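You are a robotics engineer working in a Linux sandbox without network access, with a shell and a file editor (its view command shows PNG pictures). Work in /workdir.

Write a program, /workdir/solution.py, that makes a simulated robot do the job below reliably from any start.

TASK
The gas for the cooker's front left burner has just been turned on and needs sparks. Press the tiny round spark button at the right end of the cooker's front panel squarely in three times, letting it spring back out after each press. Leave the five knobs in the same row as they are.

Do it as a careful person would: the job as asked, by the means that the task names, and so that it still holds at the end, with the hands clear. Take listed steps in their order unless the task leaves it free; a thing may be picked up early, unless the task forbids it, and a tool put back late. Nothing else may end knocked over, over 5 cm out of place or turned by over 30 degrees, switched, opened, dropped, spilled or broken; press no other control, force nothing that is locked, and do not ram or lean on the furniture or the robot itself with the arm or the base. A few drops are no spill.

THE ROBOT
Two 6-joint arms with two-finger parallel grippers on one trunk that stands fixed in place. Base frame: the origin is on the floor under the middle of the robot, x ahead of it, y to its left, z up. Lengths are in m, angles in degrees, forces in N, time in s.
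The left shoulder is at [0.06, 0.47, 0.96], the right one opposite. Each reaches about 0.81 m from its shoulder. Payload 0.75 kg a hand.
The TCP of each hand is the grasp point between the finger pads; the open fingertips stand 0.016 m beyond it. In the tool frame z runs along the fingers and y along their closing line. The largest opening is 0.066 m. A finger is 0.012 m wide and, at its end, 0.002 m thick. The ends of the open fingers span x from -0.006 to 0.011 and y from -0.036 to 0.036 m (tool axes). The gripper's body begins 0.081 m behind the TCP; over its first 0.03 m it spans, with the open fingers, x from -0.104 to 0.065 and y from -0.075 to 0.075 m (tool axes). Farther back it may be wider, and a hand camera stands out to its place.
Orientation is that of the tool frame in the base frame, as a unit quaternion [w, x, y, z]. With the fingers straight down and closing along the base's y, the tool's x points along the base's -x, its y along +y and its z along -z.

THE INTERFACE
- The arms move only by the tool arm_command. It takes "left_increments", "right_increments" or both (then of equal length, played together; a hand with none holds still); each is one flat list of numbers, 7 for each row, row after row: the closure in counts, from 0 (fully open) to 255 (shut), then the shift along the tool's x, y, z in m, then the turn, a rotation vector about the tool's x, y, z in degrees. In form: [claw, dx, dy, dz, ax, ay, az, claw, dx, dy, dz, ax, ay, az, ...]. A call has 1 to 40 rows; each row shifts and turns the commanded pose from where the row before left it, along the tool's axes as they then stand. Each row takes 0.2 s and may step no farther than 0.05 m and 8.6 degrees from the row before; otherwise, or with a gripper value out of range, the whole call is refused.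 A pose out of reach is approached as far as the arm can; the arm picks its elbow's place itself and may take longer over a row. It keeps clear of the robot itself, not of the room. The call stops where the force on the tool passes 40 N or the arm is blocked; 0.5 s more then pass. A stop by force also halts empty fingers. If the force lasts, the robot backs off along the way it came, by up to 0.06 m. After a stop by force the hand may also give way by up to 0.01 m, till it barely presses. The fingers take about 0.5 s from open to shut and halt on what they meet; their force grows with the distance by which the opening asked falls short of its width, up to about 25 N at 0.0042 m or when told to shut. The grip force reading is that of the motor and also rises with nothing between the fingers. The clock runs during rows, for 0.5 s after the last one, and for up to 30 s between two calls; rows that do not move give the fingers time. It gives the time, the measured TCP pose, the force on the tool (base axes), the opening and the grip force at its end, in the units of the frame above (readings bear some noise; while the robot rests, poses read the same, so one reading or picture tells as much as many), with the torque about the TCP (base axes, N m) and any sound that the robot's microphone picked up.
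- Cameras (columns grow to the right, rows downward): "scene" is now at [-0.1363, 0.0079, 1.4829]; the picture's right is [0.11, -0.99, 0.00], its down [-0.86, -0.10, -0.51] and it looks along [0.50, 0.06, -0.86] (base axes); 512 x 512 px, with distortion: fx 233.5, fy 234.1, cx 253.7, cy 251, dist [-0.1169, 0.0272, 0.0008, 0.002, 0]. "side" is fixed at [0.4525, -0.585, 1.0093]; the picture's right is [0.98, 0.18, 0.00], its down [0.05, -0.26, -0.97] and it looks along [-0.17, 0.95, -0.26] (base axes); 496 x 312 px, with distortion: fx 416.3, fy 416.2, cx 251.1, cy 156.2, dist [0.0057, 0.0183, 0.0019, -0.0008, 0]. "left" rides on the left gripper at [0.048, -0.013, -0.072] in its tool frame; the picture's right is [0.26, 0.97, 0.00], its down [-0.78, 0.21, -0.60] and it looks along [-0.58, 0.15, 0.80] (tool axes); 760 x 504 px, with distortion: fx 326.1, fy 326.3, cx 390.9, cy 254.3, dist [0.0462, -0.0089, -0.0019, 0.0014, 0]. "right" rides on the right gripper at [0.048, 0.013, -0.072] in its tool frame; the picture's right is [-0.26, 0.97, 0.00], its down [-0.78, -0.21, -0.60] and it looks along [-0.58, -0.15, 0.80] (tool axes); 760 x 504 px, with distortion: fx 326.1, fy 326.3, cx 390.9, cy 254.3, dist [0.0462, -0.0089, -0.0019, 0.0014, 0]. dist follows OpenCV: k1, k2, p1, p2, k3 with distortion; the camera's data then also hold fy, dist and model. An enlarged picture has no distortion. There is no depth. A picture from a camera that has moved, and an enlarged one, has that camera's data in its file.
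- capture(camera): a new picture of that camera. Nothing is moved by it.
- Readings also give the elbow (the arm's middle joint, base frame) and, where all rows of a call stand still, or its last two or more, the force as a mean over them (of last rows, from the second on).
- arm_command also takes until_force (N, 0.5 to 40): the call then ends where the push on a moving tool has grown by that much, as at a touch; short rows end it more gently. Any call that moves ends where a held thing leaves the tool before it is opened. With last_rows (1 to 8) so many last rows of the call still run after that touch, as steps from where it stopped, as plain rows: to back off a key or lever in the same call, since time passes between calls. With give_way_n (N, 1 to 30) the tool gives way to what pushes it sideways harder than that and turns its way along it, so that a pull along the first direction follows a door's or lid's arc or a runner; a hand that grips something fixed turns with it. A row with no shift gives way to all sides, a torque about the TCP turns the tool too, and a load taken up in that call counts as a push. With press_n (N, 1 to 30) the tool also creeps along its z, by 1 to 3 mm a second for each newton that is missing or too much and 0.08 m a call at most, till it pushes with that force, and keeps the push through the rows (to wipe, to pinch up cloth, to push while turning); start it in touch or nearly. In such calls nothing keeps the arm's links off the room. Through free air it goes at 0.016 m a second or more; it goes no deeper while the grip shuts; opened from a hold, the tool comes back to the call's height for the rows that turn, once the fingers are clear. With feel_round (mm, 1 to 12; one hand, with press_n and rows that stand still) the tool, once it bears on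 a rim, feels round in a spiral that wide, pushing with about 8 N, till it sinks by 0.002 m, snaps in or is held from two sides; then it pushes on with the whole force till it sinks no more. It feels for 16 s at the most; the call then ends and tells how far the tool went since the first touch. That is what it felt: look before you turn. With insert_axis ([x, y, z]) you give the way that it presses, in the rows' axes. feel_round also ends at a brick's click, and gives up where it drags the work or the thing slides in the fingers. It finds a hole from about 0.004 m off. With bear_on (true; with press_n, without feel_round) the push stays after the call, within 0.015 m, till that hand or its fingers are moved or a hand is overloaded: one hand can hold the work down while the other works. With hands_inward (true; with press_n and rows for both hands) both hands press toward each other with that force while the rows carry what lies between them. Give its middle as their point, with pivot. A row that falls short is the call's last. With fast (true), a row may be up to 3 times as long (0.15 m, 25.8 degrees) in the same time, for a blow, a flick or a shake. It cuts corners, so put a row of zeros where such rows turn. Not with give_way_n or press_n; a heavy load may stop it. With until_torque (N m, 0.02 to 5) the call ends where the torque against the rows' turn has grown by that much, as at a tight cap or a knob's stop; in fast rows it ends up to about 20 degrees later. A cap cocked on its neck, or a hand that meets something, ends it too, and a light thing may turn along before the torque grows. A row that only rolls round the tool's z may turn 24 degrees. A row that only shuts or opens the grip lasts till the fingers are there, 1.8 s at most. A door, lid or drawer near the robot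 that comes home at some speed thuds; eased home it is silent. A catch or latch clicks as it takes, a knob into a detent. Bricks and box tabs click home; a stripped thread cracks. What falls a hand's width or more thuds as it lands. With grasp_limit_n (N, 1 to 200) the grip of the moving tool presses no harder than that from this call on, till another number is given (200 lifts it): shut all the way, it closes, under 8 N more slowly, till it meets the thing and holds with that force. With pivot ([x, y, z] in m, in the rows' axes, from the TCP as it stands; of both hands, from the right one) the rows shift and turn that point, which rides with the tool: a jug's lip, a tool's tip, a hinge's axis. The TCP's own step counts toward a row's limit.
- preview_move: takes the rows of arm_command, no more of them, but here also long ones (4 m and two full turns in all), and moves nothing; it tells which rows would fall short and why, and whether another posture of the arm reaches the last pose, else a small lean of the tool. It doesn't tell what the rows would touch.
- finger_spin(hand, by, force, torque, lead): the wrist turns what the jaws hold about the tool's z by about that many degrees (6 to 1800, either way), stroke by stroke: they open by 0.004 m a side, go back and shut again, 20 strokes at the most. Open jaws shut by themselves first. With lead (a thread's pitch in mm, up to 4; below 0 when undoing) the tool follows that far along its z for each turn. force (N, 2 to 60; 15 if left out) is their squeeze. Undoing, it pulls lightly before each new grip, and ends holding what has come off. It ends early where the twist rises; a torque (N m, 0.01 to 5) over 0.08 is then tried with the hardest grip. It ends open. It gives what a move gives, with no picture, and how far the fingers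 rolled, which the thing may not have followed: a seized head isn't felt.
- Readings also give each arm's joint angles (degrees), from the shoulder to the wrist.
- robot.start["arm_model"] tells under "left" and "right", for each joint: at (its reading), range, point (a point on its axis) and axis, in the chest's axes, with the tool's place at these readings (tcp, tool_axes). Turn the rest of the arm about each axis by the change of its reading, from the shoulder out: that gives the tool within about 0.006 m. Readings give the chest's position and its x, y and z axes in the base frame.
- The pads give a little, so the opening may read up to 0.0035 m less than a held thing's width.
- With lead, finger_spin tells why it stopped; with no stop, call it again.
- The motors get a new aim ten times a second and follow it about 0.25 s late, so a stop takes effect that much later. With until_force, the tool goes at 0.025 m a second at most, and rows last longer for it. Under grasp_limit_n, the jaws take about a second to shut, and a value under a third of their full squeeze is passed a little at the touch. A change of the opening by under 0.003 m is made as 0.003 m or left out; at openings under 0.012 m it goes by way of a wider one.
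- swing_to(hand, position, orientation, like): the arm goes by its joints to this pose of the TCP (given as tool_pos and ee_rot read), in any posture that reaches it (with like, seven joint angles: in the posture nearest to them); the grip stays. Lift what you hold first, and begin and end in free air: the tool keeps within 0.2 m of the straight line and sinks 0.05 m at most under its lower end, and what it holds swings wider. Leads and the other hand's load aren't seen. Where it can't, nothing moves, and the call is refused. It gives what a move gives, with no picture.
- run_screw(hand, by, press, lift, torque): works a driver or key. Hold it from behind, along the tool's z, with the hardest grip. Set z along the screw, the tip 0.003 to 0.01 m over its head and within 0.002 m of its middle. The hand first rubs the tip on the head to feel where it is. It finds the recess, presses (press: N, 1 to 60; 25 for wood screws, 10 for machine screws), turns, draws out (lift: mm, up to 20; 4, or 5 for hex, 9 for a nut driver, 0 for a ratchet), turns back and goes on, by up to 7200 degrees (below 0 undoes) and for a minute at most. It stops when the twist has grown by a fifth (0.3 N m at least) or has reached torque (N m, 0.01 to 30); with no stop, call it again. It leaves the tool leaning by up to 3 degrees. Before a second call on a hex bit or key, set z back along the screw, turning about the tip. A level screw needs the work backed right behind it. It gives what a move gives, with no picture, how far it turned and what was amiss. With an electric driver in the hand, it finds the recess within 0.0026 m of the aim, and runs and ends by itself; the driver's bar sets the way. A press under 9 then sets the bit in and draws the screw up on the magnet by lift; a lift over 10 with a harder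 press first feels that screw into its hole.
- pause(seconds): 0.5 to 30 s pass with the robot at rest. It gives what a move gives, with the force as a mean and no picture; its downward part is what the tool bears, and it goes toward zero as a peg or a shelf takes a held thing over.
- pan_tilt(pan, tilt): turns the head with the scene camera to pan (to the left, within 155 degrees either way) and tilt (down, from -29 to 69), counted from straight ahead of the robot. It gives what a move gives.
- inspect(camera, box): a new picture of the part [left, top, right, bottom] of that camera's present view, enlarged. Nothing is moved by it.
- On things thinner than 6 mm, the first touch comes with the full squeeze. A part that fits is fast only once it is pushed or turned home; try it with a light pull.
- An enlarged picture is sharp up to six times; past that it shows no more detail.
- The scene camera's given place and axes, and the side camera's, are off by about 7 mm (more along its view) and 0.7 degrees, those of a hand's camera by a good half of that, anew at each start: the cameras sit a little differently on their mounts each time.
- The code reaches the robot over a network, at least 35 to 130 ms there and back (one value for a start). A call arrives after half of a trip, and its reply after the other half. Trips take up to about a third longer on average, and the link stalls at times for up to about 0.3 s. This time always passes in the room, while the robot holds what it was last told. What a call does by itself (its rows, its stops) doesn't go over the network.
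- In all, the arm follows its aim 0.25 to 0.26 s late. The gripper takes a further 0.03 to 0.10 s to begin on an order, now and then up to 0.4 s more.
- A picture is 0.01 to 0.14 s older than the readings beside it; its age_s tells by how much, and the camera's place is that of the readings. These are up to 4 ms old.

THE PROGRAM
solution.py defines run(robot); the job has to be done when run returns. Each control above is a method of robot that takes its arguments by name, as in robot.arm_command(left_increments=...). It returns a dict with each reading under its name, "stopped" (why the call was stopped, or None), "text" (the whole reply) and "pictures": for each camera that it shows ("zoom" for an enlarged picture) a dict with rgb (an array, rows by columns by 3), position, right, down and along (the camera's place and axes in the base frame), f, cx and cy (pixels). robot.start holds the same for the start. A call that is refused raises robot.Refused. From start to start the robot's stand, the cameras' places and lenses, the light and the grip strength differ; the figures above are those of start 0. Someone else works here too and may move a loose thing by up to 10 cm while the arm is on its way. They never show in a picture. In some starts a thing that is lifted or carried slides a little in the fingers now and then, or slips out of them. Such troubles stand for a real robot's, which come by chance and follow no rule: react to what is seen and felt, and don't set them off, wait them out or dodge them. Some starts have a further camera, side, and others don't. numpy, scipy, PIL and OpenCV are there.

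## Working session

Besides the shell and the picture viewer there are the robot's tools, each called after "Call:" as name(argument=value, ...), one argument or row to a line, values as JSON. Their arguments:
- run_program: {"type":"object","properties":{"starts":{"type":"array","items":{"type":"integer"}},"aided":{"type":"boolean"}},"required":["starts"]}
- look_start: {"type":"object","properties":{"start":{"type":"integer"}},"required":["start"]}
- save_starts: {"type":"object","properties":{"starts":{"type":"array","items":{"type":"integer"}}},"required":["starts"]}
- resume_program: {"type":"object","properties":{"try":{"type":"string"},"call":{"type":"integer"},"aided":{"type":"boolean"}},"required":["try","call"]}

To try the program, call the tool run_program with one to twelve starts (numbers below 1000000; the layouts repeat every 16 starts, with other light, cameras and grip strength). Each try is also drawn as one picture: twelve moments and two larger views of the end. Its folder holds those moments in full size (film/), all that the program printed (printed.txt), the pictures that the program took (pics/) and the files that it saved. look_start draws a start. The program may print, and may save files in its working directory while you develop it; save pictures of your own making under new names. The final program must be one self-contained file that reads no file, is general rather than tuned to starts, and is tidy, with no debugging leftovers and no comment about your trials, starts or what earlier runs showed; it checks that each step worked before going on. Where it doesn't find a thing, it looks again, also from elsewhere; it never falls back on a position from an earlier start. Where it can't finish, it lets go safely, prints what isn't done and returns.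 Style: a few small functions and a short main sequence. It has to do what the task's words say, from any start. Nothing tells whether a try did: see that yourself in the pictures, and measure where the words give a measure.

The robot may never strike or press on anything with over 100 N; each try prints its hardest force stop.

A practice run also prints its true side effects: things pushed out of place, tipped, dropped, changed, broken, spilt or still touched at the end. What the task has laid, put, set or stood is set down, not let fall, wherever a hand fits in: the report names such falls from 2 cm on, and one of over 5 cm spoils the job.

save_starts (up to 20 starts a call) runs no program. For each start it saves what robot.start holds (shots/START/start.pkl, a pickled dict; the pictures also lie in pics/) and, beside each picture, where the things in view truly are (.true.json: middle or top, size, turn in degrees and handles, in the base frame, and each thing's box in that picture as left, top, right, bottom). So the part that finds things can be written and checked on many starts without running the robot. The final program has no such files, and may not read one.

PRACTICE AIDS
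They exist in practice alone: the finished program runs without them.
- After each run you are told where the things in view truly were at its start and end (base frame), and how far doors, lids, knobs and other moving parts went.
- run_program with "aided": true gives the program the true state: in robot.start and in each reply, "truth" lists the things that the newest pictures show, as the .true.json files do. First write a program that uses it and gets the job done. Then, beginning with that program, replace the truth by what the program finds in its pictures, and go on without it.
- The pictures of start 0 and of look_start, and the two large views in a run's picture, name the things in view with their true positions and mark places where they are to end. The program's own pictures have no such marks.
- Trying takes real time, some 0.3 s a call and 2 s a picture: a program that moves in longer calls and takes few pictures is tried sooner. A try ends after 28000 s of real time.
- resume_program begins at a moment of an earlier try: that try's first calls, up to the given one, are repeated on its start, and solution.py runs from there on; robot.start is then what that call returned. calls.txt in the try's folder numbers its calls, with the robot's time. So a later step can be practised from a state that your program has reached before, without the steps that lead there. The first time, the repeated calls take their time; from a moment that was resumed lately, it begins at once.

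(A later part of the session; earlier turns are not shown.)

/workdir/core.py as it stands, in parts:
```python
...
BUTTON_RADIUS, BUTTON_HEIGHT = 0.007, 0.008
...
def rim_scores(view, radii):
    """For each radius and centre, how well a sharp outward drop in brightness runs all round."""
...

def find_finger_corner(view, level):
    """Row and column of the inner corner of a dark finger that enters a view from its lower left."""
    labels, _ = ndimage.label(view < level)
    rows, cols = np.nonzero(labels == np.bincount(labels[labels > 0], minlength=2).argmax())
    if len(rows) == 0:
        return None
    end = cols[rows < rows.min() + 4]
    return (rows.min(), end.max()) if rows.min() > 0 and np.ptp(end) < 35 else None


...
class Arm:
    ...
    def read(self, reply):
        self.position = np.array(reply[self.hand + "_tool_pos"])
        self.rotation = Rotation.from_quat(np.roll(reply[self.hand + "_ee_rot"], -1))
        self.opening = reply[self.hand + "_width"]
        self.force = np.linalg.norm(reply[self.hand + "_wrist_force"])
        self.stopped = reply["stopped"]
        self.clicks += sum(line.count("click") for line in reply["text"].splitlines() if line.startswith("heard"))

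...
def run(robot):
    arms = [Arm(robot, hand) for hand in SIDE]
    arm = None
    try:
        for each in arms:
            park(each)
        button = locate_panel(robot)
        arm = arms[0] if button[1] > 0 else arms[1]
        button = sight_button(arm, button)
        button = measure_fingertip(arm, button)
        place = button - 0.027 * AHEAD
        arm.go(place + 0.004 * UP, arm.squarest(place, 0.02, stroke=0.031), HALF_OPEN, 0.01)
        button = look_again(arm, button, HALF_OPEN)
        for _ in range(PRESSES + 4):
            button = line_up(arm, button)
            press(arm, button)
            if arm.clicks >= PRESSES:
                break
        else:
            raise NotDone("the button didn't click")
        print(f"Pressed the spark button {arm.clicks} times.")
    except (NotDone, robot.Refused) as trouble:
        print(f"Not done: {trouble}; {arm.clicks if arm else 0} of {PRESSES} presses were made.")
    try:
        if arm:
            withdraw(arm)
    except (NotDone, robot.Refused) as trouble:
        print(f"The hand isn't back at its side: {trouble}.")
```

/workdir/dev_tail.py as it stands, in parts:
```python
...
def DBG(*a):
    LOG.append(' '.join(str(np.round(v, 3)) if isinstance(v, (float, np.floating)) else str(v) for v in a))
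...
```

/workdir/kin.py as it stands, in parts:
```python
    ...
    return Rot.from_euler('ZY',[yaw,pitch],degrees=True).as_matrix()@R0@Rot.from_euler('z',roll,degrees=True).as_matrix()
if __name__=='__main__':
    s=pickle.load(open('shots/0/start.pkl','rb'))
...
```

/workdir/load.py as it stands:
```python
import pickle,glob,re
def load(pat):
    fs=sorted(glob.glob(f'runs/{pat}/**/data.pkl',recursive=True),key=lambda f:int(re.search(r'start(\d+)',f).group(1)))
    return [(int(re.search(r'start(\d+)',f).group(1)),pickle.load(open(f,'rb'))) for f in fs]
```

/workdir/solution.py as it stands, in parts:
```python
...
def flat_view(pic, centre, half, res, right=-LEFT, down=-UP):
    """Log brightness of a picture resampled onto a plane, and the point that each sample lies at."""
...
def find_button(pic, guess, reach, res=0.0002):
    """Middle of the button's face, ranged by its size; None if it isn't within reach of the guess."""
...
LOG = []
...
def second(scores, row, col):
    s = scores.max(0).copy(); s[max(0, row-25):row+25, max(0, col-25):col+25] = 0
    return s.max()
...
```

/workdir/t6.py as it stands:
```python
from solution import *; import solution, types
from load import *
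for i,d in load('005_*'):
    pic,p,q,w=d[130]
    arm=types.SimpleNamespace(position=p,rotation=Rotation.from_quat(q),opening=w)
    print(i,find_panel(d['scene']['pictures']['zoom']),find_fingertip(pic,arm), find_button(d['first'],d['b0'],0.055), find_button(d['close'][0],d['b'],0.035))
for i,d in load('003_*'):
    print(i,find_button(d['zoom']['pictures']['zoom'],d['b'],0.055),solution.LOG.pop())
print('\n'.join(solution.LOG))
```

```bash
cd /workdir && ls; ls runs; cat t3.py; cat common.py
```

```text
common.py
core.py
dev_tail.py
geo.py
info.py
kin.py
kin2.py
load.py
mont.py
pics
runs
shots
solution.py
start0
t1.py
t2.py
t3.py
t4.py
t5.py
t6.py
vis.py
002_start0
002_start1
003_start10
003_start11
003_start12
003_start13
003_start2
003_start3
003_start4
003_start5
003_start6
003_start7
003_start8
003_start9
004_start0
004_start1
005_start0
005_start1
005_start3
from vis import *; from load import *; from PIL import Image
from scipy.optimize import minimize
np.set_printoptions(precision=2,suppress=True,linewidth=200)
D=load('003_*'); tiles=[]
for i,d in D:
    if i in (2,5,11): continue
    p=d['zoom']['pictures']['zoom']; res=0.0002
    v,pts=front_view(p,d['b'],(0.045,0.035),res)
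    radii=np.arange(24,50,1.0)
    S=ring_scores(v.mean(2),radii,1.0)
    k,y,x=np.unravel_index(S.argmax(),S.shape)
    L=np.log(v.mean(2)+8)
    hp=L-ndimage.gaussian_filter(L,1.5)
    S=ring_scores(np.exp(hp+4.5),radii,0.8)
    k,y,x=np.unravel_index(S.argmax(),S.shape)
    print(i,S.max().round(2),radii[k],S[:,y-2:y+3,x-2:x+3].max((1,2)))
    pol=cv2.warpPolar(v,(240,200),(float(x),float(y)),60,cv2.INTER_CUBIC)*1.3
    pol[::10,int(radii[k]*4)]=(255,0,0)
    pol2=cv2.warpPolar(hp,(240,200),(float(x),float(y)),60,cv2.INTER_CUBIC)*1500+128
    tiles.append(np.clip(np.hstack([pol,np.dstack([pol2]*3)]),0,255).astype(np.uint8))
Image.fromarray(np.vstack([np.hstack(tiles[j*3:j*3+3]) for j in range(3)])).save('pics/a.png')
import cv2
import numpy as np
from scipy import ndimage, signal
from scipy.spatial.transform import Rotation

AHEAD = np.array([1.0, 0.0, 0.0])
SIDE = {"left": 1, "right": -1}
OPEN, SHUT = 0, 255
PANEL_Y, PANEL_Z = (-0.065, 0.455), (-0.055, 0.068)
KNOBS_Y = 0.085 + 0.07 * np.arange(5)
BUTTON_RADIUS, BUTTON_HEIGHT = 0.007, 0.008
TIP_CORNER = np.array([0.006, 0.0, 0.016])
TIP_WIDTH = 0.012

def project(pic, points):
    seen = (points - pic["position"]) @ np.array([pic["right"], pic["down"], pic["along"]]).T
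    return seen[..., :2] / seen[..., 2:] * pic["f"] + [pic["cx"], pic["cy"]]

def flat_view(pic, centre, half, res, right=(0, -1, 0), down=(0, 0, -1)):
    a, b = np.meshgrid(*(np.arange(-round(h / res), round(h / res) + 1) * res for h in half))
    points = centre + a[..., None] * right + b[..., None] * down
    grey = np.log(pic["rgb"].mean(axis=2, dtype=np.float32) + 8)
    pixels = project(pic, points).astype(np.float32)
    return cv2.remap(grey, pixels, None, cv2.INTER_LINEAR, borderMode=cv2.BORDER_REPLICATE), points

def find_panel(pic, res=0.004):
    y, z = np.meshgrid(np.arange(0.48, -0.09, -res), np.arange(0.088, -0.075, -res))
    within = (PANEL_Y[0] < y) & (y < PANEL_Y[1]) & (z < PANEL_Z[1])
    band = (within * np.where(z > PANEL_Z[0], 1, 0.5)).astype(np.float32)
    row, col = np.unravel_index(np.hypot(y, z).argmin(), y.shape)
    best = (-1,)
    for x in np.arange(0.3, 0.8, 0.004):
        centre = pic["position"] + pic["along"] * (x - pic["position"][0]) / pic["along"][0]
        view, points = flat_view(pic, centre, (0.7, 0.3), res)
        match = cv2.matchTemplate(view, band, cv2.TM_CCOEFF_NORMED)
        r, c = np.unravel_index(match.argmax(), match.shape)
        if match[r, c] > best[0]:
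            best = match[r, c], points[r + row, c + col], view[r:r + y.shape[0], c:c + y.shape[1]]
    score, place, view = best
    relief = ndimage.gaussian_filter(ndimage.gaussian_gradient_magnitude(view, 0.7), 1.0)
    knobs = sum(np.exp(-(np.hypot(y - k, z + 0.008) / 0.025) ** 2) for k in KNOBS_Y)
    inner = (np.abs(z) < 0.04) & (np.abs(y - 0.195) < 0.24)
    return place - BUTTON_HEIGHT * AHEAD, score, np.corrcoef(relief[inner], knobs[inner])[0, 1]

def rim_scores(view, radii):
    detail = view - ndimage.gaussian_filter(view, 1.5)
    slope = ndimage.gaussian_filter(detail, 0.8, order=(0, 1)) + 1j * ndimage.gaussian_filter(detail, 0.8, order=(1, 0))
    slope /= np.abs(slope) + 2 * np.median(np.abs(slope)) + 5e-4
    y, x = np.mgrid[-60:61, -60:61]
    scores = []
    for radius in radii:
        ring = np.exp(-0.5 * ((np.hypot(x, y) - radius) / 0.8) ** 2)
        scores.append(signal.fftconvolve(slope, ring / ring.sum() * np.exp(-1j * np.arctan2(y, x)), "same").real)
    return np.array(scores)

def find_button(pic, guess, reach, res=0.0002):
    view, points = flat_view(pic, guess, (reach, reach), res)
    radii = np.arange(29.0, 55.0)
    scores = rim_scores(view, radii)
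    k, r, c = np.unravel_index(scores.argmax(), scores.shape)
    profile = scores[:, max(r-1,0):r+2, max(c-1,0):c+2].max(axis=(1, 2))
    weights = np.clip(profile - 0.5 * profile[k], 0, None)
    radius = res * np.average(radii, weights=weights)
    return pic["position"] + (points[r, c] - pic["position"]) * BUTTON_RADIUS / radius, scores.max(), radius

def find_tip(pic, position, rotation, res=0.0001):
    x, y = rotation.apply([[1, 0, 0], [0, 1, 0]])
    view, points = flat_view(pic, position + rotation.apply(TIP_CORNER), (0.014, 0.016), res, y, -x)
    view = ndimage.gaussian_filter(view, 1.5)
    panel, finger = np.median(view[:20]), np.median(view[-20:])
    labels, _ = ndimage.label(view < (panel + finger) / 2)
    rows, cols = np.nonzero(labels == np.bincount(labels[-1]).argmax())
    end = rows < rows.min() + 6
    corner = points[rows.min(), round(cols[end].mean())]
    return rotation.inv().apply(corner - position), panel - finger, np.ptp(cols[end]) * res

def facing(pitch, yaw):
    return Rotation.from_euler("ZY", [yaw, 90 + pitch], degrees=True)

def camera_axes(pic):
    return Rotation.from_matrix(np.column_stack([pic["right"], pic["down"], pic["along"]]))

class Arm:
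    def __init__(self, robot, hand):
        self.robot, self.hand = robot, hand
        self.read(robot.start)
        self.aim = self.position, self.rotation
        self.camera = robot.start["pictures"][hand]
        self.mount = self.rotation.inv().apply(self.camera["position"] - self.position)
        self.mount_turn = self.rotation.inv() * camera_axes(self.camera)

    def read(self, reply):
        self.reply = reply
        self.position = np.array(reply[self.hand + "_tool_pos"])
        self.rotation = Rotation.from_quat(np.roll(reply[self.hand + "_ee_rot"], -1))

    def pose(self): return self.position, self.rotation

    def rows(self, position, rotation, claw, step):
        start, turned = self.aim
        turn = (turned.inv() * rotation).as_rotvec(degrees=True)
        n = int(max(np.linalg.norm(position - start) / step, np.linalg.norm(turn) / 6)) + 1
        rows = []
        for _ in range(n):
            rows += [claw, *turned.inv().apply((position - start) / n).tolist(), *(turn / n).tolist()]
            turned = turned * Rotation.from_rotvec(turn / n, degrees=True)
        return rows

    def move(self, position, rotation, claw, step=0.03, **options):
        position = np.array(position)
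        self.read(self.robot.arm_command(**{self.hand + "_increments": self.rows(position, rotation, claw, step)}, **options))
        self.aim = position, rotation
        if self.reply["stopped"]: print("STOPPED", self.reply["stopped"])

    def look(self, point):
        seen = self.mount_turn.inv().apply(self.rotation.inv().apply(point - self.position) - self.mount)
        u, v = seen[:2] / seen[2] * self.camera["f"] + [self.camera["cx"], self.camera["cy"]]
        u, v = int(np.clip(u, 150, 610)), int(np.clip(v, 100, 404))
        self.reply = self.robot.inspect(camera=self.hand, box=[u - 150, v - 100, u + 150, v + 100])
        pic = self.reply["pictures"]["zoom"]
        self.rotation = camera_axes(pic) * self.mount_turn.inv()
        self.position = pic["position"] - self.rotation.apply(self.mount)
        return pic
```

```bash
cd /workdir && cat > t7.py <<'E'
from solution import *; from load import *; from PIL import Image
import solution
cases=[]
for i,d in load('005_*'):
    cases.append((f'5f{i}',d['first'],d['b0']))
    cases.append((f'5c{i}',d['close'][0],d['b']))
for i,d in load('003_*'):
    cases.append((f'3z{i}',d['zoom']['pictures']['zoom'],d['b']))
if __name__=='__main__':
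    tiles=[]
    for n,p,b in cases:
        f=find_button(p,b,0.05)
        c=f if f is not None else b
        c=p['position']+(c-p['position'])*(b[0]-p['position'][0])/(c[0]-p['position'][0])
        v,_=flat_view(p,c,(0.015,0.015),0.0001)
        v=(v-np.percentile(v,1))/(np.percentile(v,99)-np.percentile(v,1))*255
        t=np.clip(v,0,255).astype(np.uint8).copy()
        cv2.putText(t,n,(5,20),0,0.6,255,2)
        tiles.append(t); print(n,solution.LOG[-1],(b-p['position']).round(3),p['f'],p['rgb'].shape)
    Image.fromarray(np.vstack([np.hstack(tiles[j*6:j*6+6]) for j in range(3)])).save('pics/a.png')
E
python t7.py
```

```text
5f0   rim 0.551 30 0.426 [ 0.161 -0.001  0.015] 832.0 (505, 760, 3)
5c0   rim 0.491 32 0.339 [ 0.125 -0.003  0.017] 830.7 (505, 760, 3)
5f1   rim 0.646 35 0.223 [ 0.171 -0.005 -0.004] 832.6 (505, 760, 3)
5c1   rim 0.666 35 0.327 [0.138 0.001 0.   ] 831.6 (505, 760, 3)
5f3   rim 0.417 32 0.29 [0.16  0.    0.016] 831.0 (505, 760, 3)
5c3   rim 0.403 34 0.34 [0.127 0.002 0.017] 830.3 (505, 760, 3)
3z2   rim 0.317 33 0.298 [ 0.147 -0.003  0.016] 832.3 (505, 760, 3)
3z3   rim 0.378 31 0.371 [ 0.148 -0.001  0.014] 832.3 (505, 760, 3)
3z4   rim 0.494 32 0.343 [ 0.147 -0.     0.015] 832.3 (505, 760, 3)
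3z5   rim 0.297 32 0.292 [ 0.147 -0.     0.012] 832.3 (505, 760, 3)
3z6   rim 0.617 37 0.282 [ 0.148 -0.001  0.014] 832.3 (505, 760, 3)
3z7   rim 0.605 36 0.323 [0.147 0.002 0.016] 832.3 (505, 760, 3)
3z8   rim 0.537 34 0.326 [ 0.15  -0.003  0.016] 832.3 (505, 760, 3)
3z9   rim 0.37 41 0.308 [ 0.149 -0.001  0.012] 832.3 (505, 760, 3)
3z10   rim 0.375 34 0.302 [ 0.146 -0.002  0.016] 832.3 (505, 760, 3)
3z11   rim 0.324 32 0.306 [0.148 0.002 0.015] 832.3 (505, 760, 3)
3z12   rim 0.52 39 0.327 [ 0.148 -0.001  0.014] 832.3 (505, 760, 3)
3z13   rim 0.51 39 0.329 [0.146 0.002 0.017] 832.3 (505, 760, 3)
```

View /workdir/pics/a.png

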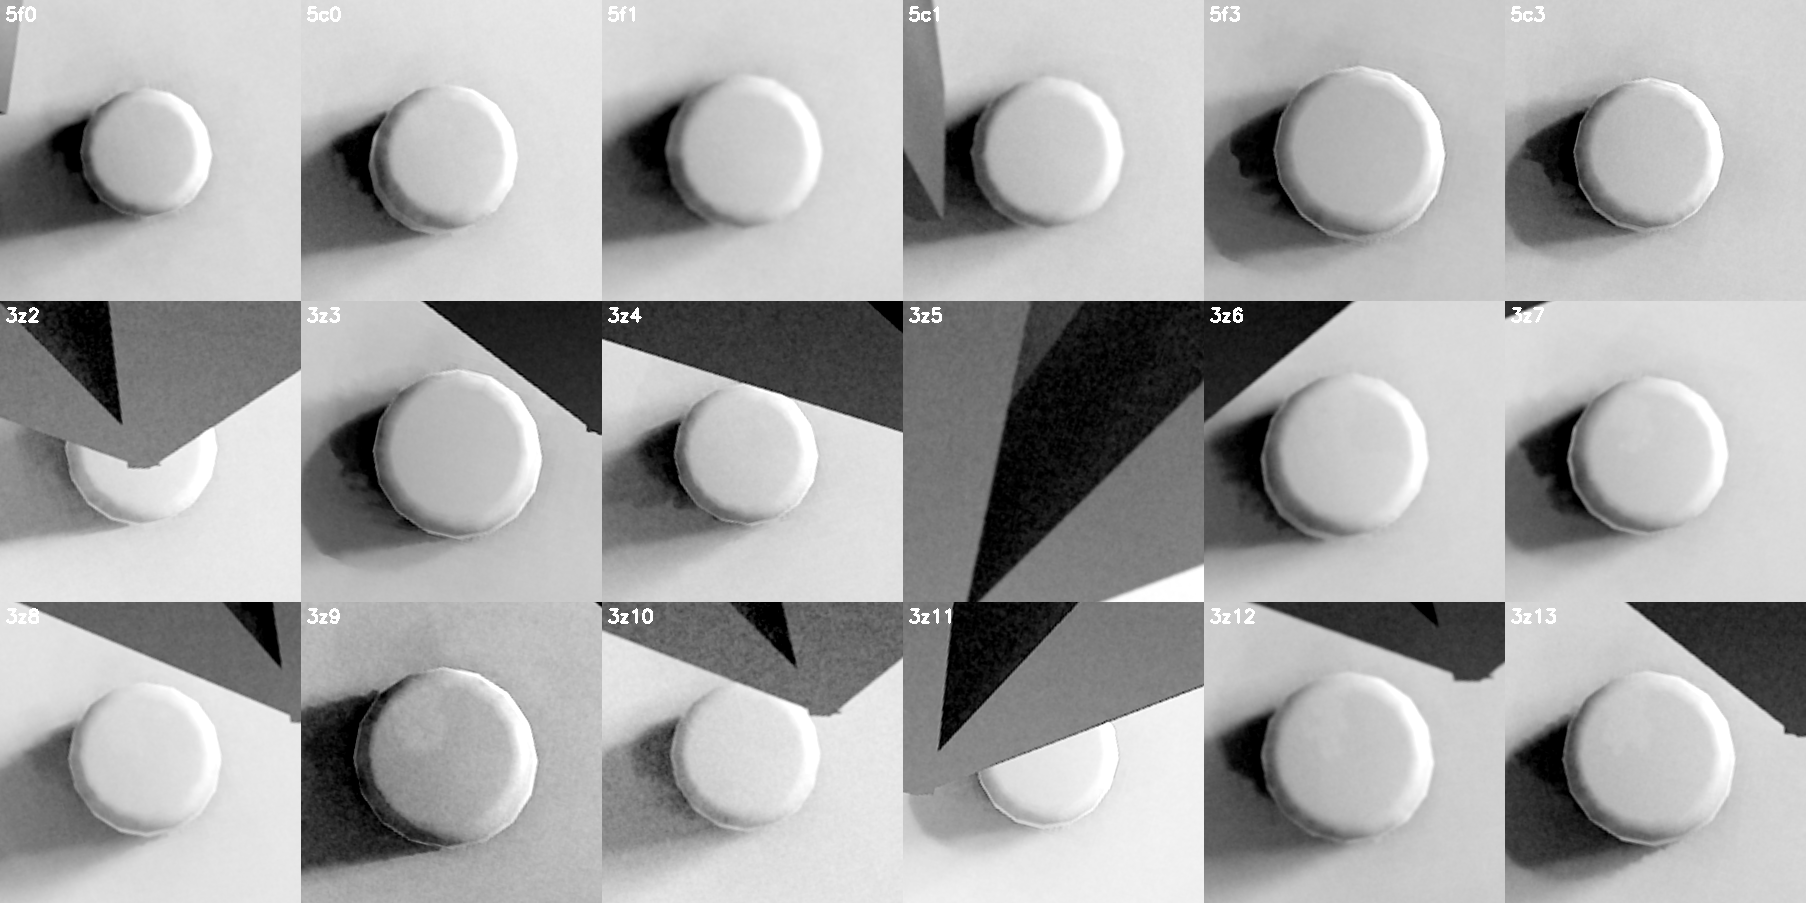

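```bash
cd /workdir && grep -n "def ring_scores" -A14 vis.py; python - <<'E'
import json,glob
for s in (0,1,2,3,7,9):
    for f in glob.glob(f'shots/{s}/pics/*.true.json'):
        for t in json.load(open(f)) if isinstance(json.load(open(f)),list) else json.load(open(f)).get('things',[]):
            if 'spark' in str(t.get('name')): print(s,f.split('/')[-1],t)
E
cat > t8.py <<'E'
from solution import *; from t7 import cases
def scorer(view,radii,hp,sg,k,floor,mode):
    d=view-ndimage.gaussian_filter(view,hp) if hp else view
    s=ndimage.gaussian_filter(d,sg,order=(0,1))+1j*ndimage.gaussian_filter(d,sg,order=(1,0))
    m=np.abs(s)
    y,x=np.mgrid[-60:61,-60:61]
    if mode==2: s=s**2/(m**2+(k*np.median(m)+floor)**2)
    else: s=s/(m+k*np.median(m)+floor)
    out=[]
    for r in radii:
        ring=np.exp(-0.5*((np.hypot(x,y)-r)/0.8)**2)
        out.append(signal.fftconvolve(s,ring/ring.sum()*np.exp(-1j*mode*np.arctan2(y,x)),'same').real)
    return np.array(out)
if __name__=='__main__':
  radii=np.arange(25,50)
  for par in [(1.5,.8,2,5e-4,1),(1.5,.8,2,5e-4,2),(1.5,.8,1,5e-4,2),(1.5,.8,3,1e-3,2),(0,.8,2,2e-3,2),(1,.6,2,5e-4,2)]:
    print(par)
    o=[]
    for n,p,b in cases:
        v,_=flat_view(p,b,(0.04,0.04),0.0002)
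        S=scorer(v,radii,*par)
        k,r,c=np.unravel_index(S.argmax(),S.shape)
        o.append(f'{n}:{radii[k]} {S.max():.2f}/{second(S,r,c):.2f}')
    print('  '+' | '.join(o[:9])+'\n  '+' | '.join(o[9:]))
E
python t8.py
```

```text
15:def ring_scores(grey,radii,blur):
16-    L=np.log(grey+8)
17-    g=ndimage.gaussian_filter(L,blur,order=(0,1))+1j*ndimage.gaussian_filter(L,blur,order=(1,0))
18-    m=np.abs(g); 
19-    z=g*g/(m*m+(3*np.median(m)+0.002)**2)
20-    out=[]
21-    for r in radii:
22-        n=int(r+4); y,x=np.mgrid[-n:n+1,-n:n+1]
23-        w=np.exp(-0.5*((np.hypot(x,y)-r)/0.7)**2)
24-        out.append(signal.fftconvolve(z,w/w.sum()*np.exp(-2j*np.arctan2(y,x)),mode='same').real)
25-    return np.array(out)
26-
27-KNOBS=0.085+0.07*np.arange(5)
28-def panel_patterns(res):
29-    y,z=np.meshgrid(np.arange(0.41,-0.08,-res),np.arange(0.075,-0.075,-res))
0 000_side.true.json {'name': 'spark button', 'centre': [0.529, 0.042, 0.715], 'handles': [[0.525, 0.042, 0.715]], 'moves': 'slides', 'axis': [1.0, 0.0, 0.0], 'now': -0.0, 'shut_open': [0.0, 0.004], 'box': [363, 231, 369, 242]}
0 000_scene.true.json {'name': 'spark button', 'centre': [0.529, 0.042, 0.715], 'handles': [[0.525, 0.042, 0.715]], 'moves': 'slides', 'axis': [1.0, 0.0, 0.0], 'now': -0.0, 'shut_open': [0.0, 0.004]}
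0 000_right.true.json {'name': 'spark button', 'centre': [0.529, 0.042, 0.715], 'handles': [[0.525, 0.042, 0.715]], 'moves': 'slides', 'axis': [1.0, 0.0, 0.0], 'now': -0.0, 'shut_open': [0.0, 0.004]}
0 000_left.true.json {'name': 'spark button', 'centre': [0.529, 0.042, 0.715], 'handles': [[0.525, 0.042, 0.715]], 'moves': 'slides', 'axis': [1.0, 0.0, 0.0], 'now': -0.0, 'shut_open': [0.0, 0.004]}
1 000_side.true.json {'name': 'spark button', 'centre': [0.479, -0.008, 0.715], 'handles': [[0.475, -0.008, 0.715]], 'moves': 'slides', 'axis': [1.0, 0.0, 0.0], 'now': -0.0, 'shut_open': [0.0, 0.004], 'box': [337, 212, 344, 221]}
1 000_scene.true.json {'name': 'spark button', 'centre': [0.479, -0.008, 0.715], 'handles': [[0.475, -0.008, 0.715]], 'moves': 'slides', 'axis': [1.0, 0.0, 0.0], 'now': -0.0, 'shut_open': [0.0, 0.004]}
1 000_right.true.json {'name': 'spark button', 'centre': [0.479, -0.008, 0.715], 'handles': [[0.475, -0.008, 0.715]], 'moves': 'slides', 'axis': [1.0, 0.0, 0.0], 'now': -0.0, 'shut_open': [0.0, 0.004], 'box': [680, 32, 716, 54]}
1 000_left.true.json {'name': 'spark button', 'centre': [0.479, -0.008, 0.715], 'handles': [[0.475, -0.008, 0.715]], 'moves': 'slides', 'axis': [1.0, 0.0, 0.0], 'now': -0.0, 'shut_open': [0.0, 0.004], 'box': [25, 104, 63, 125]}
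2 000_side.true.json {'name': 'spark button', 'centre': [0.479, 0.042, 0.715], 'handles': [[0.475, 0.042, 0.715]], 'moves': 'slides', 'axis': [1.0, 0.0, 0.0], 'now': -0.0, 'shut_open': [0.0, 0.004], 'box': [153, 205, 162, 213]}
2 000_scene.true.json {'name': 'spark button', 'centre': [0.479, 0.042, 0.715], 'handles': [[0.475, 0.042, 0.715]], 'moves': 'slides', 'axis': [1.0, 0.0, 0.0], 'now': -0.0, 'shut_open': [0.0, 0.004]}
2 000_right.true.json {'name': 'spark button', 'centre': [0.479, 0.042, 0.715], 'handles': [[0.475, 0.042, 0.715]], 'moves': 'slides', 'axis': [1.0, 0.0, 0.0], 'now': -0.0, 'shut_open': [0.0, 0.004], 'box': [679, 98, 714, 119]}
2 000_left.true.json {'name': 'spark button', 'centre': [0.479, 0.042, 0.715], 'handles': [[0.475, 0.042, 0.715]], 'moves': 'slides', 'axis': [1.0, 0.0, 0.0], 'now': -0.0, 'shut_open': [0.0, 0.004], 'box': [124, 130, 150, 148]}
3 000_side.true.json {'name': 'spark button', 'centre': [0.529, -0.058, 0.715], 'handles': [[0.525, -0.058, 0.715]], 'moves': 'slides', 'axis': [1.0, 0.0, 0.0], 'now': -0.0, 'shut_open': [0.0, 0.004], 'box': [350, 217, 358, 227]}
3 000_scene.true.json {'name': 'spark button', 'centre': [0.529, -0.058, 0.715], 'handles': [[0.525, -0.058, 0.715]], 'moves': 'slides', 'axis': [1.0, 0.0, 0.0], 'now': -0.0, 'shut_open': [0.0, 0.004]}
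3 000_right.true.json {'name': 'spark button', 'centre': [0.529, -0.058, 0.715], 'handles': [[0.525, -0.058, 0.715]], 'moves': 'slides', 'axis': [1.0, 0.0, 0.0], 'now': -0.0, 'shut_open': [0.0, 0.004], 'box': [629, 145, 661, 165]}
3 000_left.true.json {'name': 'spark button', 'centre': [0.529, -0.058, 0.715], 'handles': [[0.525, -0.058, 0.715]], 'moves': 'slides', 'axis': [1.0, 0.0, 0.0], 'now': -0.0, 'shut_open': [0.0, 0.004]}
7 000_side.true.json {'name': 'spark button', 'centre': [0.529, -0.058, 0.715], 'handles': [[0.525, -0.058, 0.715]], 'moves': 'slides', 'axis': [1.0, 0.0, 0.0], 'now': -0.0, 'shut_open': [0.0, 0.004], 'box': [135, 223, 143, 233]}
7 000_scene.true.json {'name': 'spark button', 'centre': [0.529, -0.058, 0.715], 'handles': [[0.525, -0.058, 0.715]], 'moves': 'slides', 'axis': [1.0, 0.0, 0.0], 'now': -0.0, 'shut_open': [0.0, 0.004]}
7 000_right.true.json {'name': 'spark button', 'centre': [0.529, -0.058, 0.715], 'handles': [[0.525, -0.058, 0.715]], 'moves': 'slides', 'axis': [1.0, 0.0, 0.0], 'now': -0.0, 'shut_open': [0.0, 0.004], 'box': [701, 128, 731, 145]}
7 000_left.true.json {'name': 'spark button', 'centre': [0.529, -0.058, 0.715], 'handles': [[0.525, -0.058, 0.715]], 'moves': 'slides', 'axis': [1.0, 0.0, 0.0], 'now': -0.0, 'shut_open': [0.0, 0.004]}
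9 000_side.true.json {'name': 'spark button', 'centre': [0.479, -0.008, 0.715], 'handles': [[0.475, -0.008, 0.715]], 'moves': 'slides', 'axis': [1.0, 0.0, 0.0], 'now': -0.0, 'shut_open': [0.0, 0.004], 'box': [158, 215, 165, 224]}
9 000_scene.true.json {'name': 'spark button', 'centre': [0.479, -0.008, 0.715], 'handles': [[0.475, -0.008, 0.715]], 'moves': 'slides', 'axis': [1.0, 0.0, 0.0], 'now': -0.0, 'shut_open': [0.0, 0.004]}
9 000_right.true.json {'name': 'spark button', 'centre': [0.479, -0.008, 0.715], 'handles': [[0.475, -0.008, 0.715]], 'moves': 'slides', 'axis': [1.0, 0.0, 0.0], 'now': -0.0, 'shut_open': [0.0, 0.004], 'box': [671, 85, 703, 104]}
9 000_left.true.json {'name': 'spark button', 'centre': [0.479, -0.008, 0.715], 'handles': [[0.475, -0.008, 0.715]], 'moves': 'slides', 'axis': [1.0, 0.0, 0.0], 'now': -0.0, 'shut_open': [0.0, 0.004], 'box': [2, 76, 46, 99]}
(1.5, 0.8, 2, 0.0005, 1)
  5f0:30 0.49/0.23 | 5c0:32 0.42/0.26 | 5f1:35 0.55/0.17 | 5c1:35 0.55/0.23 | 5f3:38 0.32/0.21 | 5c3:34 0.30/0.28 | 3z2:37 0.25/0.22 | 3z3:42 0.32/0.26 | 3z4:32 0.32/0.22
  3z5:32 0.23/0.21 | 3z6:37 0.49/0.22 | 3z7:36 0.50/0.26 | 3z8:34 0.41/0.24 | 3z9:41 0.28/0.23 | 3z10:34 0.24/0.20 | 3z11:32 0.24/0.24 | 3z12:39 0.40/0.25 | 3z13:39 0.37/0.25
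(1.5, 0.8, 2, 0.0005, 2)
  5f0:31 0.70/0.35 | 5c0:36 0.71/0.32 | 5f1:38 0.69/0.15 | 5c1:37 0.70/0.31 | 5f3:42 0.80/0.22 | 5c3:37 0.76/0.34 | 3z2:38 0.33/0.30 | 3z3:41 0.76/0.34 | 3z4:35 0.65/0.33
  3z5:26 0.33/0.31 | 3z6:41 0.70/0.30 | 3z7:39 0.75/0.33 | 3z8:37 0.72/0.33 | 3z9:45 0.67/0.29 | 3z10:36 0.55/0.27 | 3z11:38 0.45/0.34 | 3z12:42 0.67/0.30 | 3z13:42 0.74/0.35
(1.5, 0.8, 1, 0.0005, 2)
  5f0:31 0.73/0.36 | 5c0:36 0.73/0.34 | 5f1:38 0.72/0.18 | 5c1:37 0.74/0.34 | 5f3:42 0.81/0.26 | 5c3:37 0.78/0.36 | 3z2:38 0.35/0.33 | 3z3:41 0.77/0.34 | 3z4:34 0.71/0.35
  3z5:26 0.35/0.33 | 3z6:41 0.73/0.32 | 3z7:39 0.77/0.34 | 3z8:37 0.75/0.35 | 3z9:45 0.71/0.32 | 3z10:36 0.61/0.31 | 3z11:38 0.47/0.35 | 3z12:42 0.72/0.31 | 3z13:42 0.78/0.37
(1.5, 0.8, 3, 0.001, 2)
  5f0:31 0.67/0.34 | 5c0:36 0.68/0.30 | 5f1:38 0.64/0.14 | 5c1:37 0.64/0.28 | 5f3:42 0.79/0.19 | 5c3:37 0.74/0.33 | 3z2:38 0.31/0.28 | 3z3:41 0.74/0.33 | 3z4:35 0.60/0.31
  3z5:26 0.32/0.29 | 3z6:41 0.67/0.28 | 3z7:39 0.72/0.33 | 3z8:37 0.68/0.31 | 3z9:45 0.62/0.26 | 3z10:36 0.49/0.25 | 3z11:38 0.44/0.33 | 3z12:42 0.62/0.28 | 3z13:42 0.70/0.33
(0, 0.8, 2, 0.002, 2)
  5f0:26 0.78/0.37 | 5c0:28 0.75/0.42 | 5f1:35 0.78/0.48 | 5c1:35 0.78/0.34 | 5f3:34 0.81/0.47 | 5c3:30 0.76/0.45 | 3z2:37 0.42/0.38 | 3z3:33 0.79/0.47 | 3z4:32 0.68/0.33
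  3z5:25 0.48/0.36 | 3z6:37 0.81/0.45 | 3z7:36 0.82/0.51 | 3z8:30 0.74/0.49 | 3z9:36 0.66/0.29 | 3z10:31 0.66/0.34 | 3z11:31 0.40/0.33 | 3z12:34 0.75/0.45 | 3z13:34 0.76/0.50
(1, 0.6, 2, 0.0005, 2)
  5f0:31 0.67/0.33 | 5c0:36 0.64/0.29 | 5f1:38 0.61/0.12 | 5c1:37 0.61/0.27 | 5f3:42 0.75/0.15 | 5c3:37 0.72/0.31 | 3z2:37 0.32/0.26 | 3z3:41 0.72/0.29 | 3z4:35 0.62/0.29
  3z5:27 0.26/0.25 | 3z6:41 0.64/0.28 | 3z7:39 0.71/0.31 | 3z8:37 0.68/0.28 | 3z9:45 0.64/0.24 | 3z10:36 0.51/0.23 | 3z11:38 0.41/0.33 | 3z12:42 0.63/0.25 | 3z13:42 0.71/0.31
```

```bash
cd /workdir && python - <<'E'
s=open('core.py').read()
a=s.index('def rim_scores'); b=s.index('def find_finger_corner')
s=s[:a]+'''def rim_scores(view, radii):
    """For each radius and centre, how much of that circle runs along a sharp edge."""
    detail = view - ndimage.gaussian_filter(view, 1.5)
    slope = ndimage.gaussian_filter(detail, 0.8, (0, 1)) + 1j * ndimage.gaussian_filter(detail, 0.8, (1, 0))
    edges = slope ** 2 / (np.abs(slope) ** 2 + (2 * np.median(np.abs(slope)) + 0.0005) ** 2)
    y, x = np.mgrid[-60:61, -60:61]
    rings = (np.exp(-0.5 * ((np.hypot(x, y) - radius) / 0.8) ** 2) for radius in radii)
    radial = np.exp(-2j * np.arctan2(y, x))
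    return np.array([signal.fftconvolve(edges, radial * ring / ring.sum(), "same").real for ring in rings])


def find_button(pic, guess, reach, res=0.0002):
    """Middle of the button's face, ranged by its size; None if it isn't within reach of the guess."""
    view, points = flat_view(pic, guess, (reach, reach), res)
    radii = np.arange(27, 54)
    scores = rim_scores(view, radii)
    k, row, col = np.unravel_index(scores.argmax(), scores.shape)
    DBG('  rim', scores.max(), radii[k], second(scores, row, col))
    if scores.max() < 0.48:
        return None
    radius = res * np.average(radii, weights=np.clip(scores[:, row, col] - 0.8 * scores.max(), 0, None))
    DBG('  prof', radius / res, scores[:, row, col].round(2)[max(k-10,0):k+5])
    return pic["position"] + (points[row, col] - pic["position"]) * BUTTON_RADIUS / radius


'''+s[b:]
s=s.replace('BUTTON_RADIUS, BUTTON_HEIGHT = 0.007, 0.008','BUTTON_RADIUS, BUTTON_HEIGHT = 0.0075, 0.008')
s=s.replace('arms[0] if button[1] > 0 else','arms[0] if button[1] > 0.015 else')
open('core.py','w').write(s)
E
cat core.py dev_tail.py > solution.py; python t6.py
```

```text
0 [0.508 0.042 0.717] [-0.002 -0.004  0.021] [0.538 0.074 0.711] [0.542 0.071 0.713]
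1 [ 0.472 -0.016  0.712] None [ 0.471 -0.024  0.713] [ 0.473 -0.024  0.713]
3 [ 0.528 -0.055  0.71 ] [0.    0.001 0.019] [ 0.511 -0.041  0.714] [ 0.512 -0.041  0.714]
2 None   rim 0.331 38 0.314
3 [ 0.511 -0.041  0.715]   prof 41.505 [0.31 0.32 0.29 0.26 0.23 0.24 0.33 0.46 0.61 0.71 0.76 0.74 0.68 0.64 0.5 ]
4 [0.537 0.07  0.712]   prof 34.767 [0.14 0.16 0.23 0.29 0.34 0.44 0.56 0.62 0.65 0.61 0.51 0.41 0.25]
5 None   rim 0.322 52 0.307
6 [0.462 0.019 0.723]   prof 41.001 [0.26 0.29 0.37 0.39 0.35 0.32 0.36 0.44 0.52 0.66 0.7  0.61 0.59 0.53 0.37]
7 [ 0.52  -0.078  0.705]   prof 38.932 [0.22 0.23 0.32 0.38 0.38 0.37 0.41 0.53 0.63 0.73 0.75 0.67 0.64 0.58 0.44]
8 [0.526 0.059 0.713]   prof 37.241 [0.16 0.19 0.26 0.29 0.27 0.27 0.34 0.46 0.56 0.66 0.71 0.67 0.61 0.48 0.38]
9 [0.45  0.015 0.712]   prof 44.913 [0.09 0.11 0.17 0.22 0.25 0.27 0.3  0.37 0.5  0.63 0.65 0.6  0.5  0.37 0.22]
10 [0.481 0.053 0.71 ]   prof 36.021 [0.08 0.11 0.13 0.15 0.21 0.24 0.27 0.38 0.49 0.54 0.49 0.41 0.32 0.19]
11 None   rim 0.452 38 0.345
12 [0.46  0.057 0.707]   prof 41.753 [0.17 0.19 0.21 0.25 0.27 0.28 0.35 0.44 0.55 0.66 0.67 0.61 0.53 0.46 0.36]
13 [ 0.508 -0.046  0.714]   prof 42.309 [0.2  0.21 0.22 0.23 0.24 0.26 0.33 0.44 0.58 0.68 0.74 0.71 0.64 0.57 0.43]
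panel [0.508 0.042 0.717] 0.869 0.719
  corner (np.int64(132), np.int64(165))
  corner (np.int64(132), np.int64(252))
  gap 0.0 1.056
  rim 0.695 31 0.503
  prof 31.526 [0.45 0.46 0.54 0.65 0.69 0.66 0.62 0.58 0.47]
  rim 0.714 36 0.312
  prof 36.242 [0.29 0.34 0.39 0.36 0.3  0.3  0.4  0.51 0.62 0.71 0.64 0.6  0.56 0.4 ]
panel [ 0.472 -0.016  0.712] 0.876 0.651
  corner None
  rim 0.689 38 0.175
  prof 37.617 [0.28 0.34 0.33 0.32 0.37 0.43 0.48 0.51 0.57 0.68 0.69 0.59 0.56 0.48 0.33]
  rim 0.697 37 0.311
  prof 37.082 [0.2  0.31 0.37 0.35 0.36 0.39 0.42 0.47 0.54 0.65 0.7  0.63 0.58 0.5  0.38]
panel [ 0.528 -0.055  0.71 ] 0.879 0.725
  corner (np.int64(118), np.int64(219))
  corner (np.int64(118), np.int64(191))
  gap -0.0 1.029
  rim 0.8 42 0.306
  prof 41.941 [0.4  0.38 0.29 0.22 0.25 0.34 0.44 0.58 0.7  0.78 0.8  0.75 0.7  0.63 0.44]
  rim 0.762 37 0.342
  prof 37.25 [0.25 0.29 0.29 0.26 0.23 0.22 0.29 0.45 0.61 0.73 0.76 0.73 0.67 0.55 0.37]
  rim 0.756 41 0.384
  rim 0.645 35 0.364
  rim 0.701 41 0.377
  rim 0.747 39 0.333
  rim 0.71 37 0.467
  rim 0.649 45 0.473
  rim 0.542 36 0.289
  rim 0.671 42 0.287
  rim 0.744 42 0.331
```

Call:
run_program(
  starts=[0,1,2,3],
  aided=true,
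)

```text
start 0: the program ran to its end; ended at 85 s after 89 calls; force stops 0; side effects: none; picture: runs/006_start0/film.png
truly, at the start (base frame, m): spark button middle [0.529, 0.042, 0.715], slid to -0.0 (shut 0.0, open 0.004); right back burner knob middle [0.523, 0.197, 0.715], turned to 0.0 degrees (shut 0.0, open 160.0); right front burner knob middle [0.523, 0.127, 0.715], turned to 0.0 degrees (shut 0.0, open 160.0); oven knob middle [0.523, 0.267, 0.715], turned to 0.0 degrees (shut 0.0, open 190.0); left back burner knob middle [0.523, 0.337, 0.715], turned to 0.0 degrees (shut 0.0, open 160.0); left front burner knob middle [0.523, 0.407, 0.715], turned to 90.0 degrees (shut 0.0, open 160.0); kettle middle [0.669, 0.349, 0.94], turned 125.0 degrees; kettle lid middle [0.66, 0.362, 0.955], turned 0.0 degrees; pasta pot middle [0.835, 0.132, 0.908], turned 135.0 degrees; colander middle [0.835, 0.132, 0.965], turned 0.0 degrees; oven door middle [0.539, 0.237, 0.444], turned to 0.0 degrees (shut 0.0, open 88.0)
truly, at the end (base frame, m): spark button middle [0.529, 0.042, 0.715], slid to -0.0 (shut 0.0, open 0.004); left front burner knob middle [0.523, 0.407, 0.715], turned to 90.0 degrees (shut 0.0, open 160.0); left back burner knob middle [0.523, 0.337, 0.715], turned to 0.0 degrees (shut 0.0, open 160.0); kettle lid middle [0.66, 0.362, 0.955], turned 0.0 degrees; oven knob middle [0.523, 0.267, 0.715], turned to 0.0 degrees (shut 0.0, open 190.0); kettle middle [0.669, 0.349, 0.94], turned 125.0 degrees; printed tea towel middle [0.664, -0.45, 0.831], its own corners [[0.564, -0.608, 0.831], [0.572, -0.607, 0.833], [0.547, -0.31, 0.833], [0.547, -0.311, 0.831]], 52% lying open; right back burner knob middle [0.523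, 0.197, 0.715], turned to 0.0 degrees (shut 0.0, open 160.0)
truly, parts that move: spark button slides from 0 (shut) to 4 (open) mm: -0 at the start, -0 to 4 on the way, -0 at the end; right back burner knob turns from 0 (shut) to 160 (open) degrees: 0 at the start, 0 to 0 on the way, 0 at the end; right front burner knob turns from 0 (shut) to 160 (open) degrees: 0 at the start, 0 to 0 on the way, 0 at the end; oven knob turns from 0 (shut) to 190 (open) degrees: 0 at the start, 0 to 0 on the way, 0 at the end; left back burner knob turns from 0 (shut) to 160 (open) degrees: 0 at the start, 0 to 0 on the way, 0 at the end; left front burner knob turns from 0 (shut) to 160 (open) degrees: 90 at the start, 90 to 90 on the way, 90 at the end; oven door turns from 0 (shut) to 88 (open) degrees: 0 at the start, 0 to 0 on the way, 0 at the end
Pressed the spark button 3 times.

start 1: the program ran to its end; ended at 82 s after 83 calls; force stops 0; side effects: none; picture: runs/006_start1/film.png
truly, at the start (base frame, m): spark button middle [0.479, -0.008, 0.715], slid to -0.0 (shut 0.0, open 0.004); oven knob middle [0.473, 0.217, 0.715], turned to 0.0 degrees (shut 0.0, open 190.0); right back burner knob middle [0.473, 0.147, 0.715], turned to 0.0 degrees (shut 0.0, open 160.0); left back burner knob middle [0.473, 0.287, 0.715], turned to 0.0 degrees (shut 0.0, open 160.0); right front burner knob middle [0.473, 0.077, 0.715], turned to 0.0 degrees (shut 0.0, open 160.0); kettle middle [0.619, 0.299, 0.94], turned 125.0 degrees; kettle lid middle [0.61, 0.312, 0.955], turned 0.0 degrees; left front burner knob middle [0.473, 0.357, 0.715], turned to 90.0 degrees (shut 0.0, open 160.0); printed tea towel middle [0.614, -0.5, 0.831], its own corners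 [[0.514, -0.658, 0.831], [0.522, -0.657, 0.833], [0.497, -0.36, 0.833], [0.497, -0.361, 0.831]], 52% lying open; pasta pot middle [0.785, 0.082, 0.908], turned 135.0 degrees; colander middle [0.785, 0.082, 0.965], turned 0.0 degrees; oven door middle [0.489, 0.187, 0.444], turned to 0.0 degrees (shut 0.0, open 88.0)
truly, at the end (base frame, m): spark button middle [0.479, -0.008, 0.715], slid to -0.0 (shut 0.0, open 0.004); left front burner knob middle [0.473, 0.357, 0.715], turned to 90.0 degrees (shut 0.0, open 160.0); left back burner knob middle [0.473, 0.287, 0.715], turned to 0.0 degrees (shut 0.0, open 160.0); kettle lid middle [0.61, 0.312, 0.955], turned 0.0 degrees; kettle middle [0.619, 0.299, 0.94], turned 125.0 degrees; printed tea towel middle [0.614, -0.5, 0.831], its own corners [[0.514, -0.658, 0.831], [0.522, -0.657, 0.833], [0.497, -0.36, 0.833], [0.497, -0.361, 0.831]], 52% lying open; oven knob middle [0.473, 0.217, 0.715], turned to 0.0 degrees (shut 0.0, open 190.0); right back burner knob middle [0.473, 0.147, 0.715], turned to 0.0 degrees (shut 0.0, open 160.0)
truly, parts that move: spark button slides from 0 (shut) to 4 (open) mm: -0 at the start, -0 to 4 on the way, -0 at the end; oven knob turns from 0 (shut) to 190 (open) degrees: 0 at the start, 0 to 0 on the way, 0 at the end; right back burner knob turns from 0 (shut) to 160 (open) degrees: 0 at the start, 0 to 0 on the way, 0 at the end; left back burner knob turns from 0 (shut) to 160 (open) degrees: 0 at the start, 0 to 0 on the way, 0 at the end; right front burner knob turns from 0 (shut) to 160 (open) degrees: 0 at the start, 0 to 0 on the way, 0 at the end; left front burner knob turns from 0 (shut) to 160 (open) degrees: 90 at the start, 90 to 90 on the way, 90 at the end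; oven door turns from 0 (shut) to 88 (open) degrees: 0 at the start, 0 to 0 on the way, 0 at the end
Pressed the spark button 3 times.

start 2: the program ran to its end; ended at 69 s after 77 calls; force stops 0; side effects: none; picture: runs/006_start2/film.png
truly, at the start (base frame, m): spark button middle [0.479, 0.042, 0.715], slid to -0.0 (shut 0.0, open 0.004); oven knob middle [0.473, 0.267, 0.715], turned to 0.0 degrees (shut 0.0, open 190.0); right back burner knob middle [0.473, 0.197, 0.715], turned to 0.0 degrees (shut 0.0, open 160.0); left back burner knob middle [0.473, 0.337, 0.715], turned to 0.0 degrees (shut 0.0, open 160.0); right front burner knob middle [0.473, 0.127, 0.715], turned to 0.0 degrees (shut 0.0, open 160.0); kettle middle [0.619, 0.349, 0.94], turned 125.0 degrees; left front burner knob middle [0.473, 0.407, 0.715], turned to 90.0 degrees (shut 0.0, open 160.0); printed tea towel middle [0.614, -0.45, 0.831], its own corners [[0.514, -0.608, 0.831], [0.522, -0.607, 0.833], [0.497, -0.31, 0.833], [0.497, -0.311, 0.831]], 52% lying open; pasta pot middle [0.785, 0.132, 0.908], turned 135.0 degrees; colander middle [0.785, 0.132, 0.965], turned 0.0 degrees
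truly, at the end (base frame, m): spark button middle [0.479, 0.042, 0.715], slid to -0.0 (shut 0.0, open 0.004); left front burner knob middle [0.473, 0.407, 0.715], turned to 90.0 degrees (shut 0.0, open 160.0); kettle lid middle [0.61, 0.362, 0.955], turned 0.0 degrees; left back burner knob middle [0.473, 0.337, 0.715], turned to 0.0 degrees (shut 0.0, open 160.0); kettle middle [0.619, 0.349, 0.94], turned 125.0 degrees; oven knob middle [0.473, 0.267, 0.715], turned to 0.0 degrees (shut 0.0, open 190.0); printed tea towel middle [0.614, -0.45, 0.831], its own corners [[0.514, -0.608, 0.831], [0.522, -0.607, 0.833], [0.497, -0.31, 0.833], [0.497, -0.311, 0.831]], 52% lying open; right back burner knob middle [0.473, 0.197, 0.715], turned to 0.0 degrees (shut 0.0, open 160.0); right front burner knob middle [0.473, 0.127, 0.715], turned to 0.0 degrees (shut 0.0, open 160.0)
truly, parts that move: spark button slides from 0 (shut) to 4 (open) mm: -0 at the start, -0 to 4 on the way, -0 at the end; oven knob turns from 0 (shut) to 190 (open) degrees: 0 at the start, 0 to 0 on the way, 0 at the end; right back burner knob turns from 0 (shut) to 160 (open) degrees: 0 at the start, 0 to 0 on the way, 0 at the end; left back burner knob turns from 0 (shut) to 160 (open) degrees: 0 at the start, 0 to 0 on the way, 0 at the end; right front burner knob turns from 0 (shut) to 160 (open) degrees: 0 at the start, 0 to 0 on the way, 0 at the end; left front burner knob turns from 0 (shut) to 160 (open) degrees: 90 at the start, 90 to 90 on the way, 90 at the end; oven door turns from 0 (shut) to 88 (open) degrees: 0 at the start, 0 to 0 on the way, 0 at the end
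Pressed the spark button 3 times.

start 3: the program ran to its end; ended at 69 s after 74 calls; force stops 0; side effects: none; picture: runs/006_start3/film.png
truly, at the start (base frame, m): spark button middle [0.529, -0.058, 0.715], slid to -0.0 (shut 0.0, open 0.004); oven knob middle [0.523, 0.167, 0.715], turned to 0.0 degrees (shut 0.0, open 190.0); right back burner knob middle [0.523, 0.097, 0.715], turned to 0.0 degrees (shut 0.0, open 160.0); left back burner knob middle [0.523, 0.237, 0.715], turned to 0.0 degrees (shut 0.0, open 160.0); right front burner knob middle [0.523, 0.027, 0.715], turned to 0.0 degrees (shut 0.0, open 160.0); kettle lid middle [0.66, 0.262, 0.955], turned 0.0 degrees; kettle middle [0.669, 0.249, 0.94], turned 125.0 degrees; left front burner knob middle [0.523, 0.307, 0.715], turned to 90.0 degrees (shut 0.0, open 160.0); printed tea towel middle [0.664, -0.55, 0.831], its own corners [[0.564, -0.708, 0.831], [0.572, -0.707, 0.833], [0.547, -0.41, 0.833], [0.547, -0.411, 0.831]], 52% lying open
truly, at the end (base frame, m): spark button middle [0.529, -0.058, 0.715], slid to -0.0 (shut 0.0, open 0.004); left front burner knob middle [0.523, 0.307, 0.715], turned to 90.0 degrees (shut 0.0, open 160.0); left back burner knob middle [0.523, 0.237, 0.715], turned to 0.0 degrees (shut 0.0, open 160.0); kettle lid middle [0.66, 0.262, 0.955], turned 0.0 degrees; kettle middle [0.669, 0.249, 0.94], turned 125.0 degrees; printed tea towel middle [0.664, -0.55, 0.831], its own corners [[0.564, -0.708, 0.831], [0.572, -0.707, 0.833], [0.547, -0.41, 0.833], [0.547, -0.411, 0.831]], 52% lying open; oven knob middle [0.523, 0.167, 0.715], turned to 0.0 degrees (shut 0.0, open 190.0)
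truly, parts that move: spark button slides from 0 (shut) to 4 (open) mm: -0 at the start, -0 to 4 on the way, -0 at the end; oven knob turns from 0 (shut) to 190 (open) degrees: 0 at the start, 0 to 0 on the way, 0 at the end; right back burner knob turns from 0 (shut) to 160 (open) degrees: 0 at the start, 0 to 0 on the way, 0 at the end; left back burner knob turns from 0 (shut) to 160 (open) degrees: 0 at the start, 0 to 0 on the way, 0 at the end; right front burner knob turns from 0 (shut) to 160 (open) degrees: 0 at the start, 0 to 0 on the way, 0 at the end; left front burner knob turns from 0 (shut) to 160 (open) degrees: 90 at the start, 90 to 90 on the way, 90 at the end; oven door turns from 0 (shut) to 88 (open) degrees: 0 at the start, 0 to 0 on the way, 0 at the end
Pressed the spark button 3 times.
```

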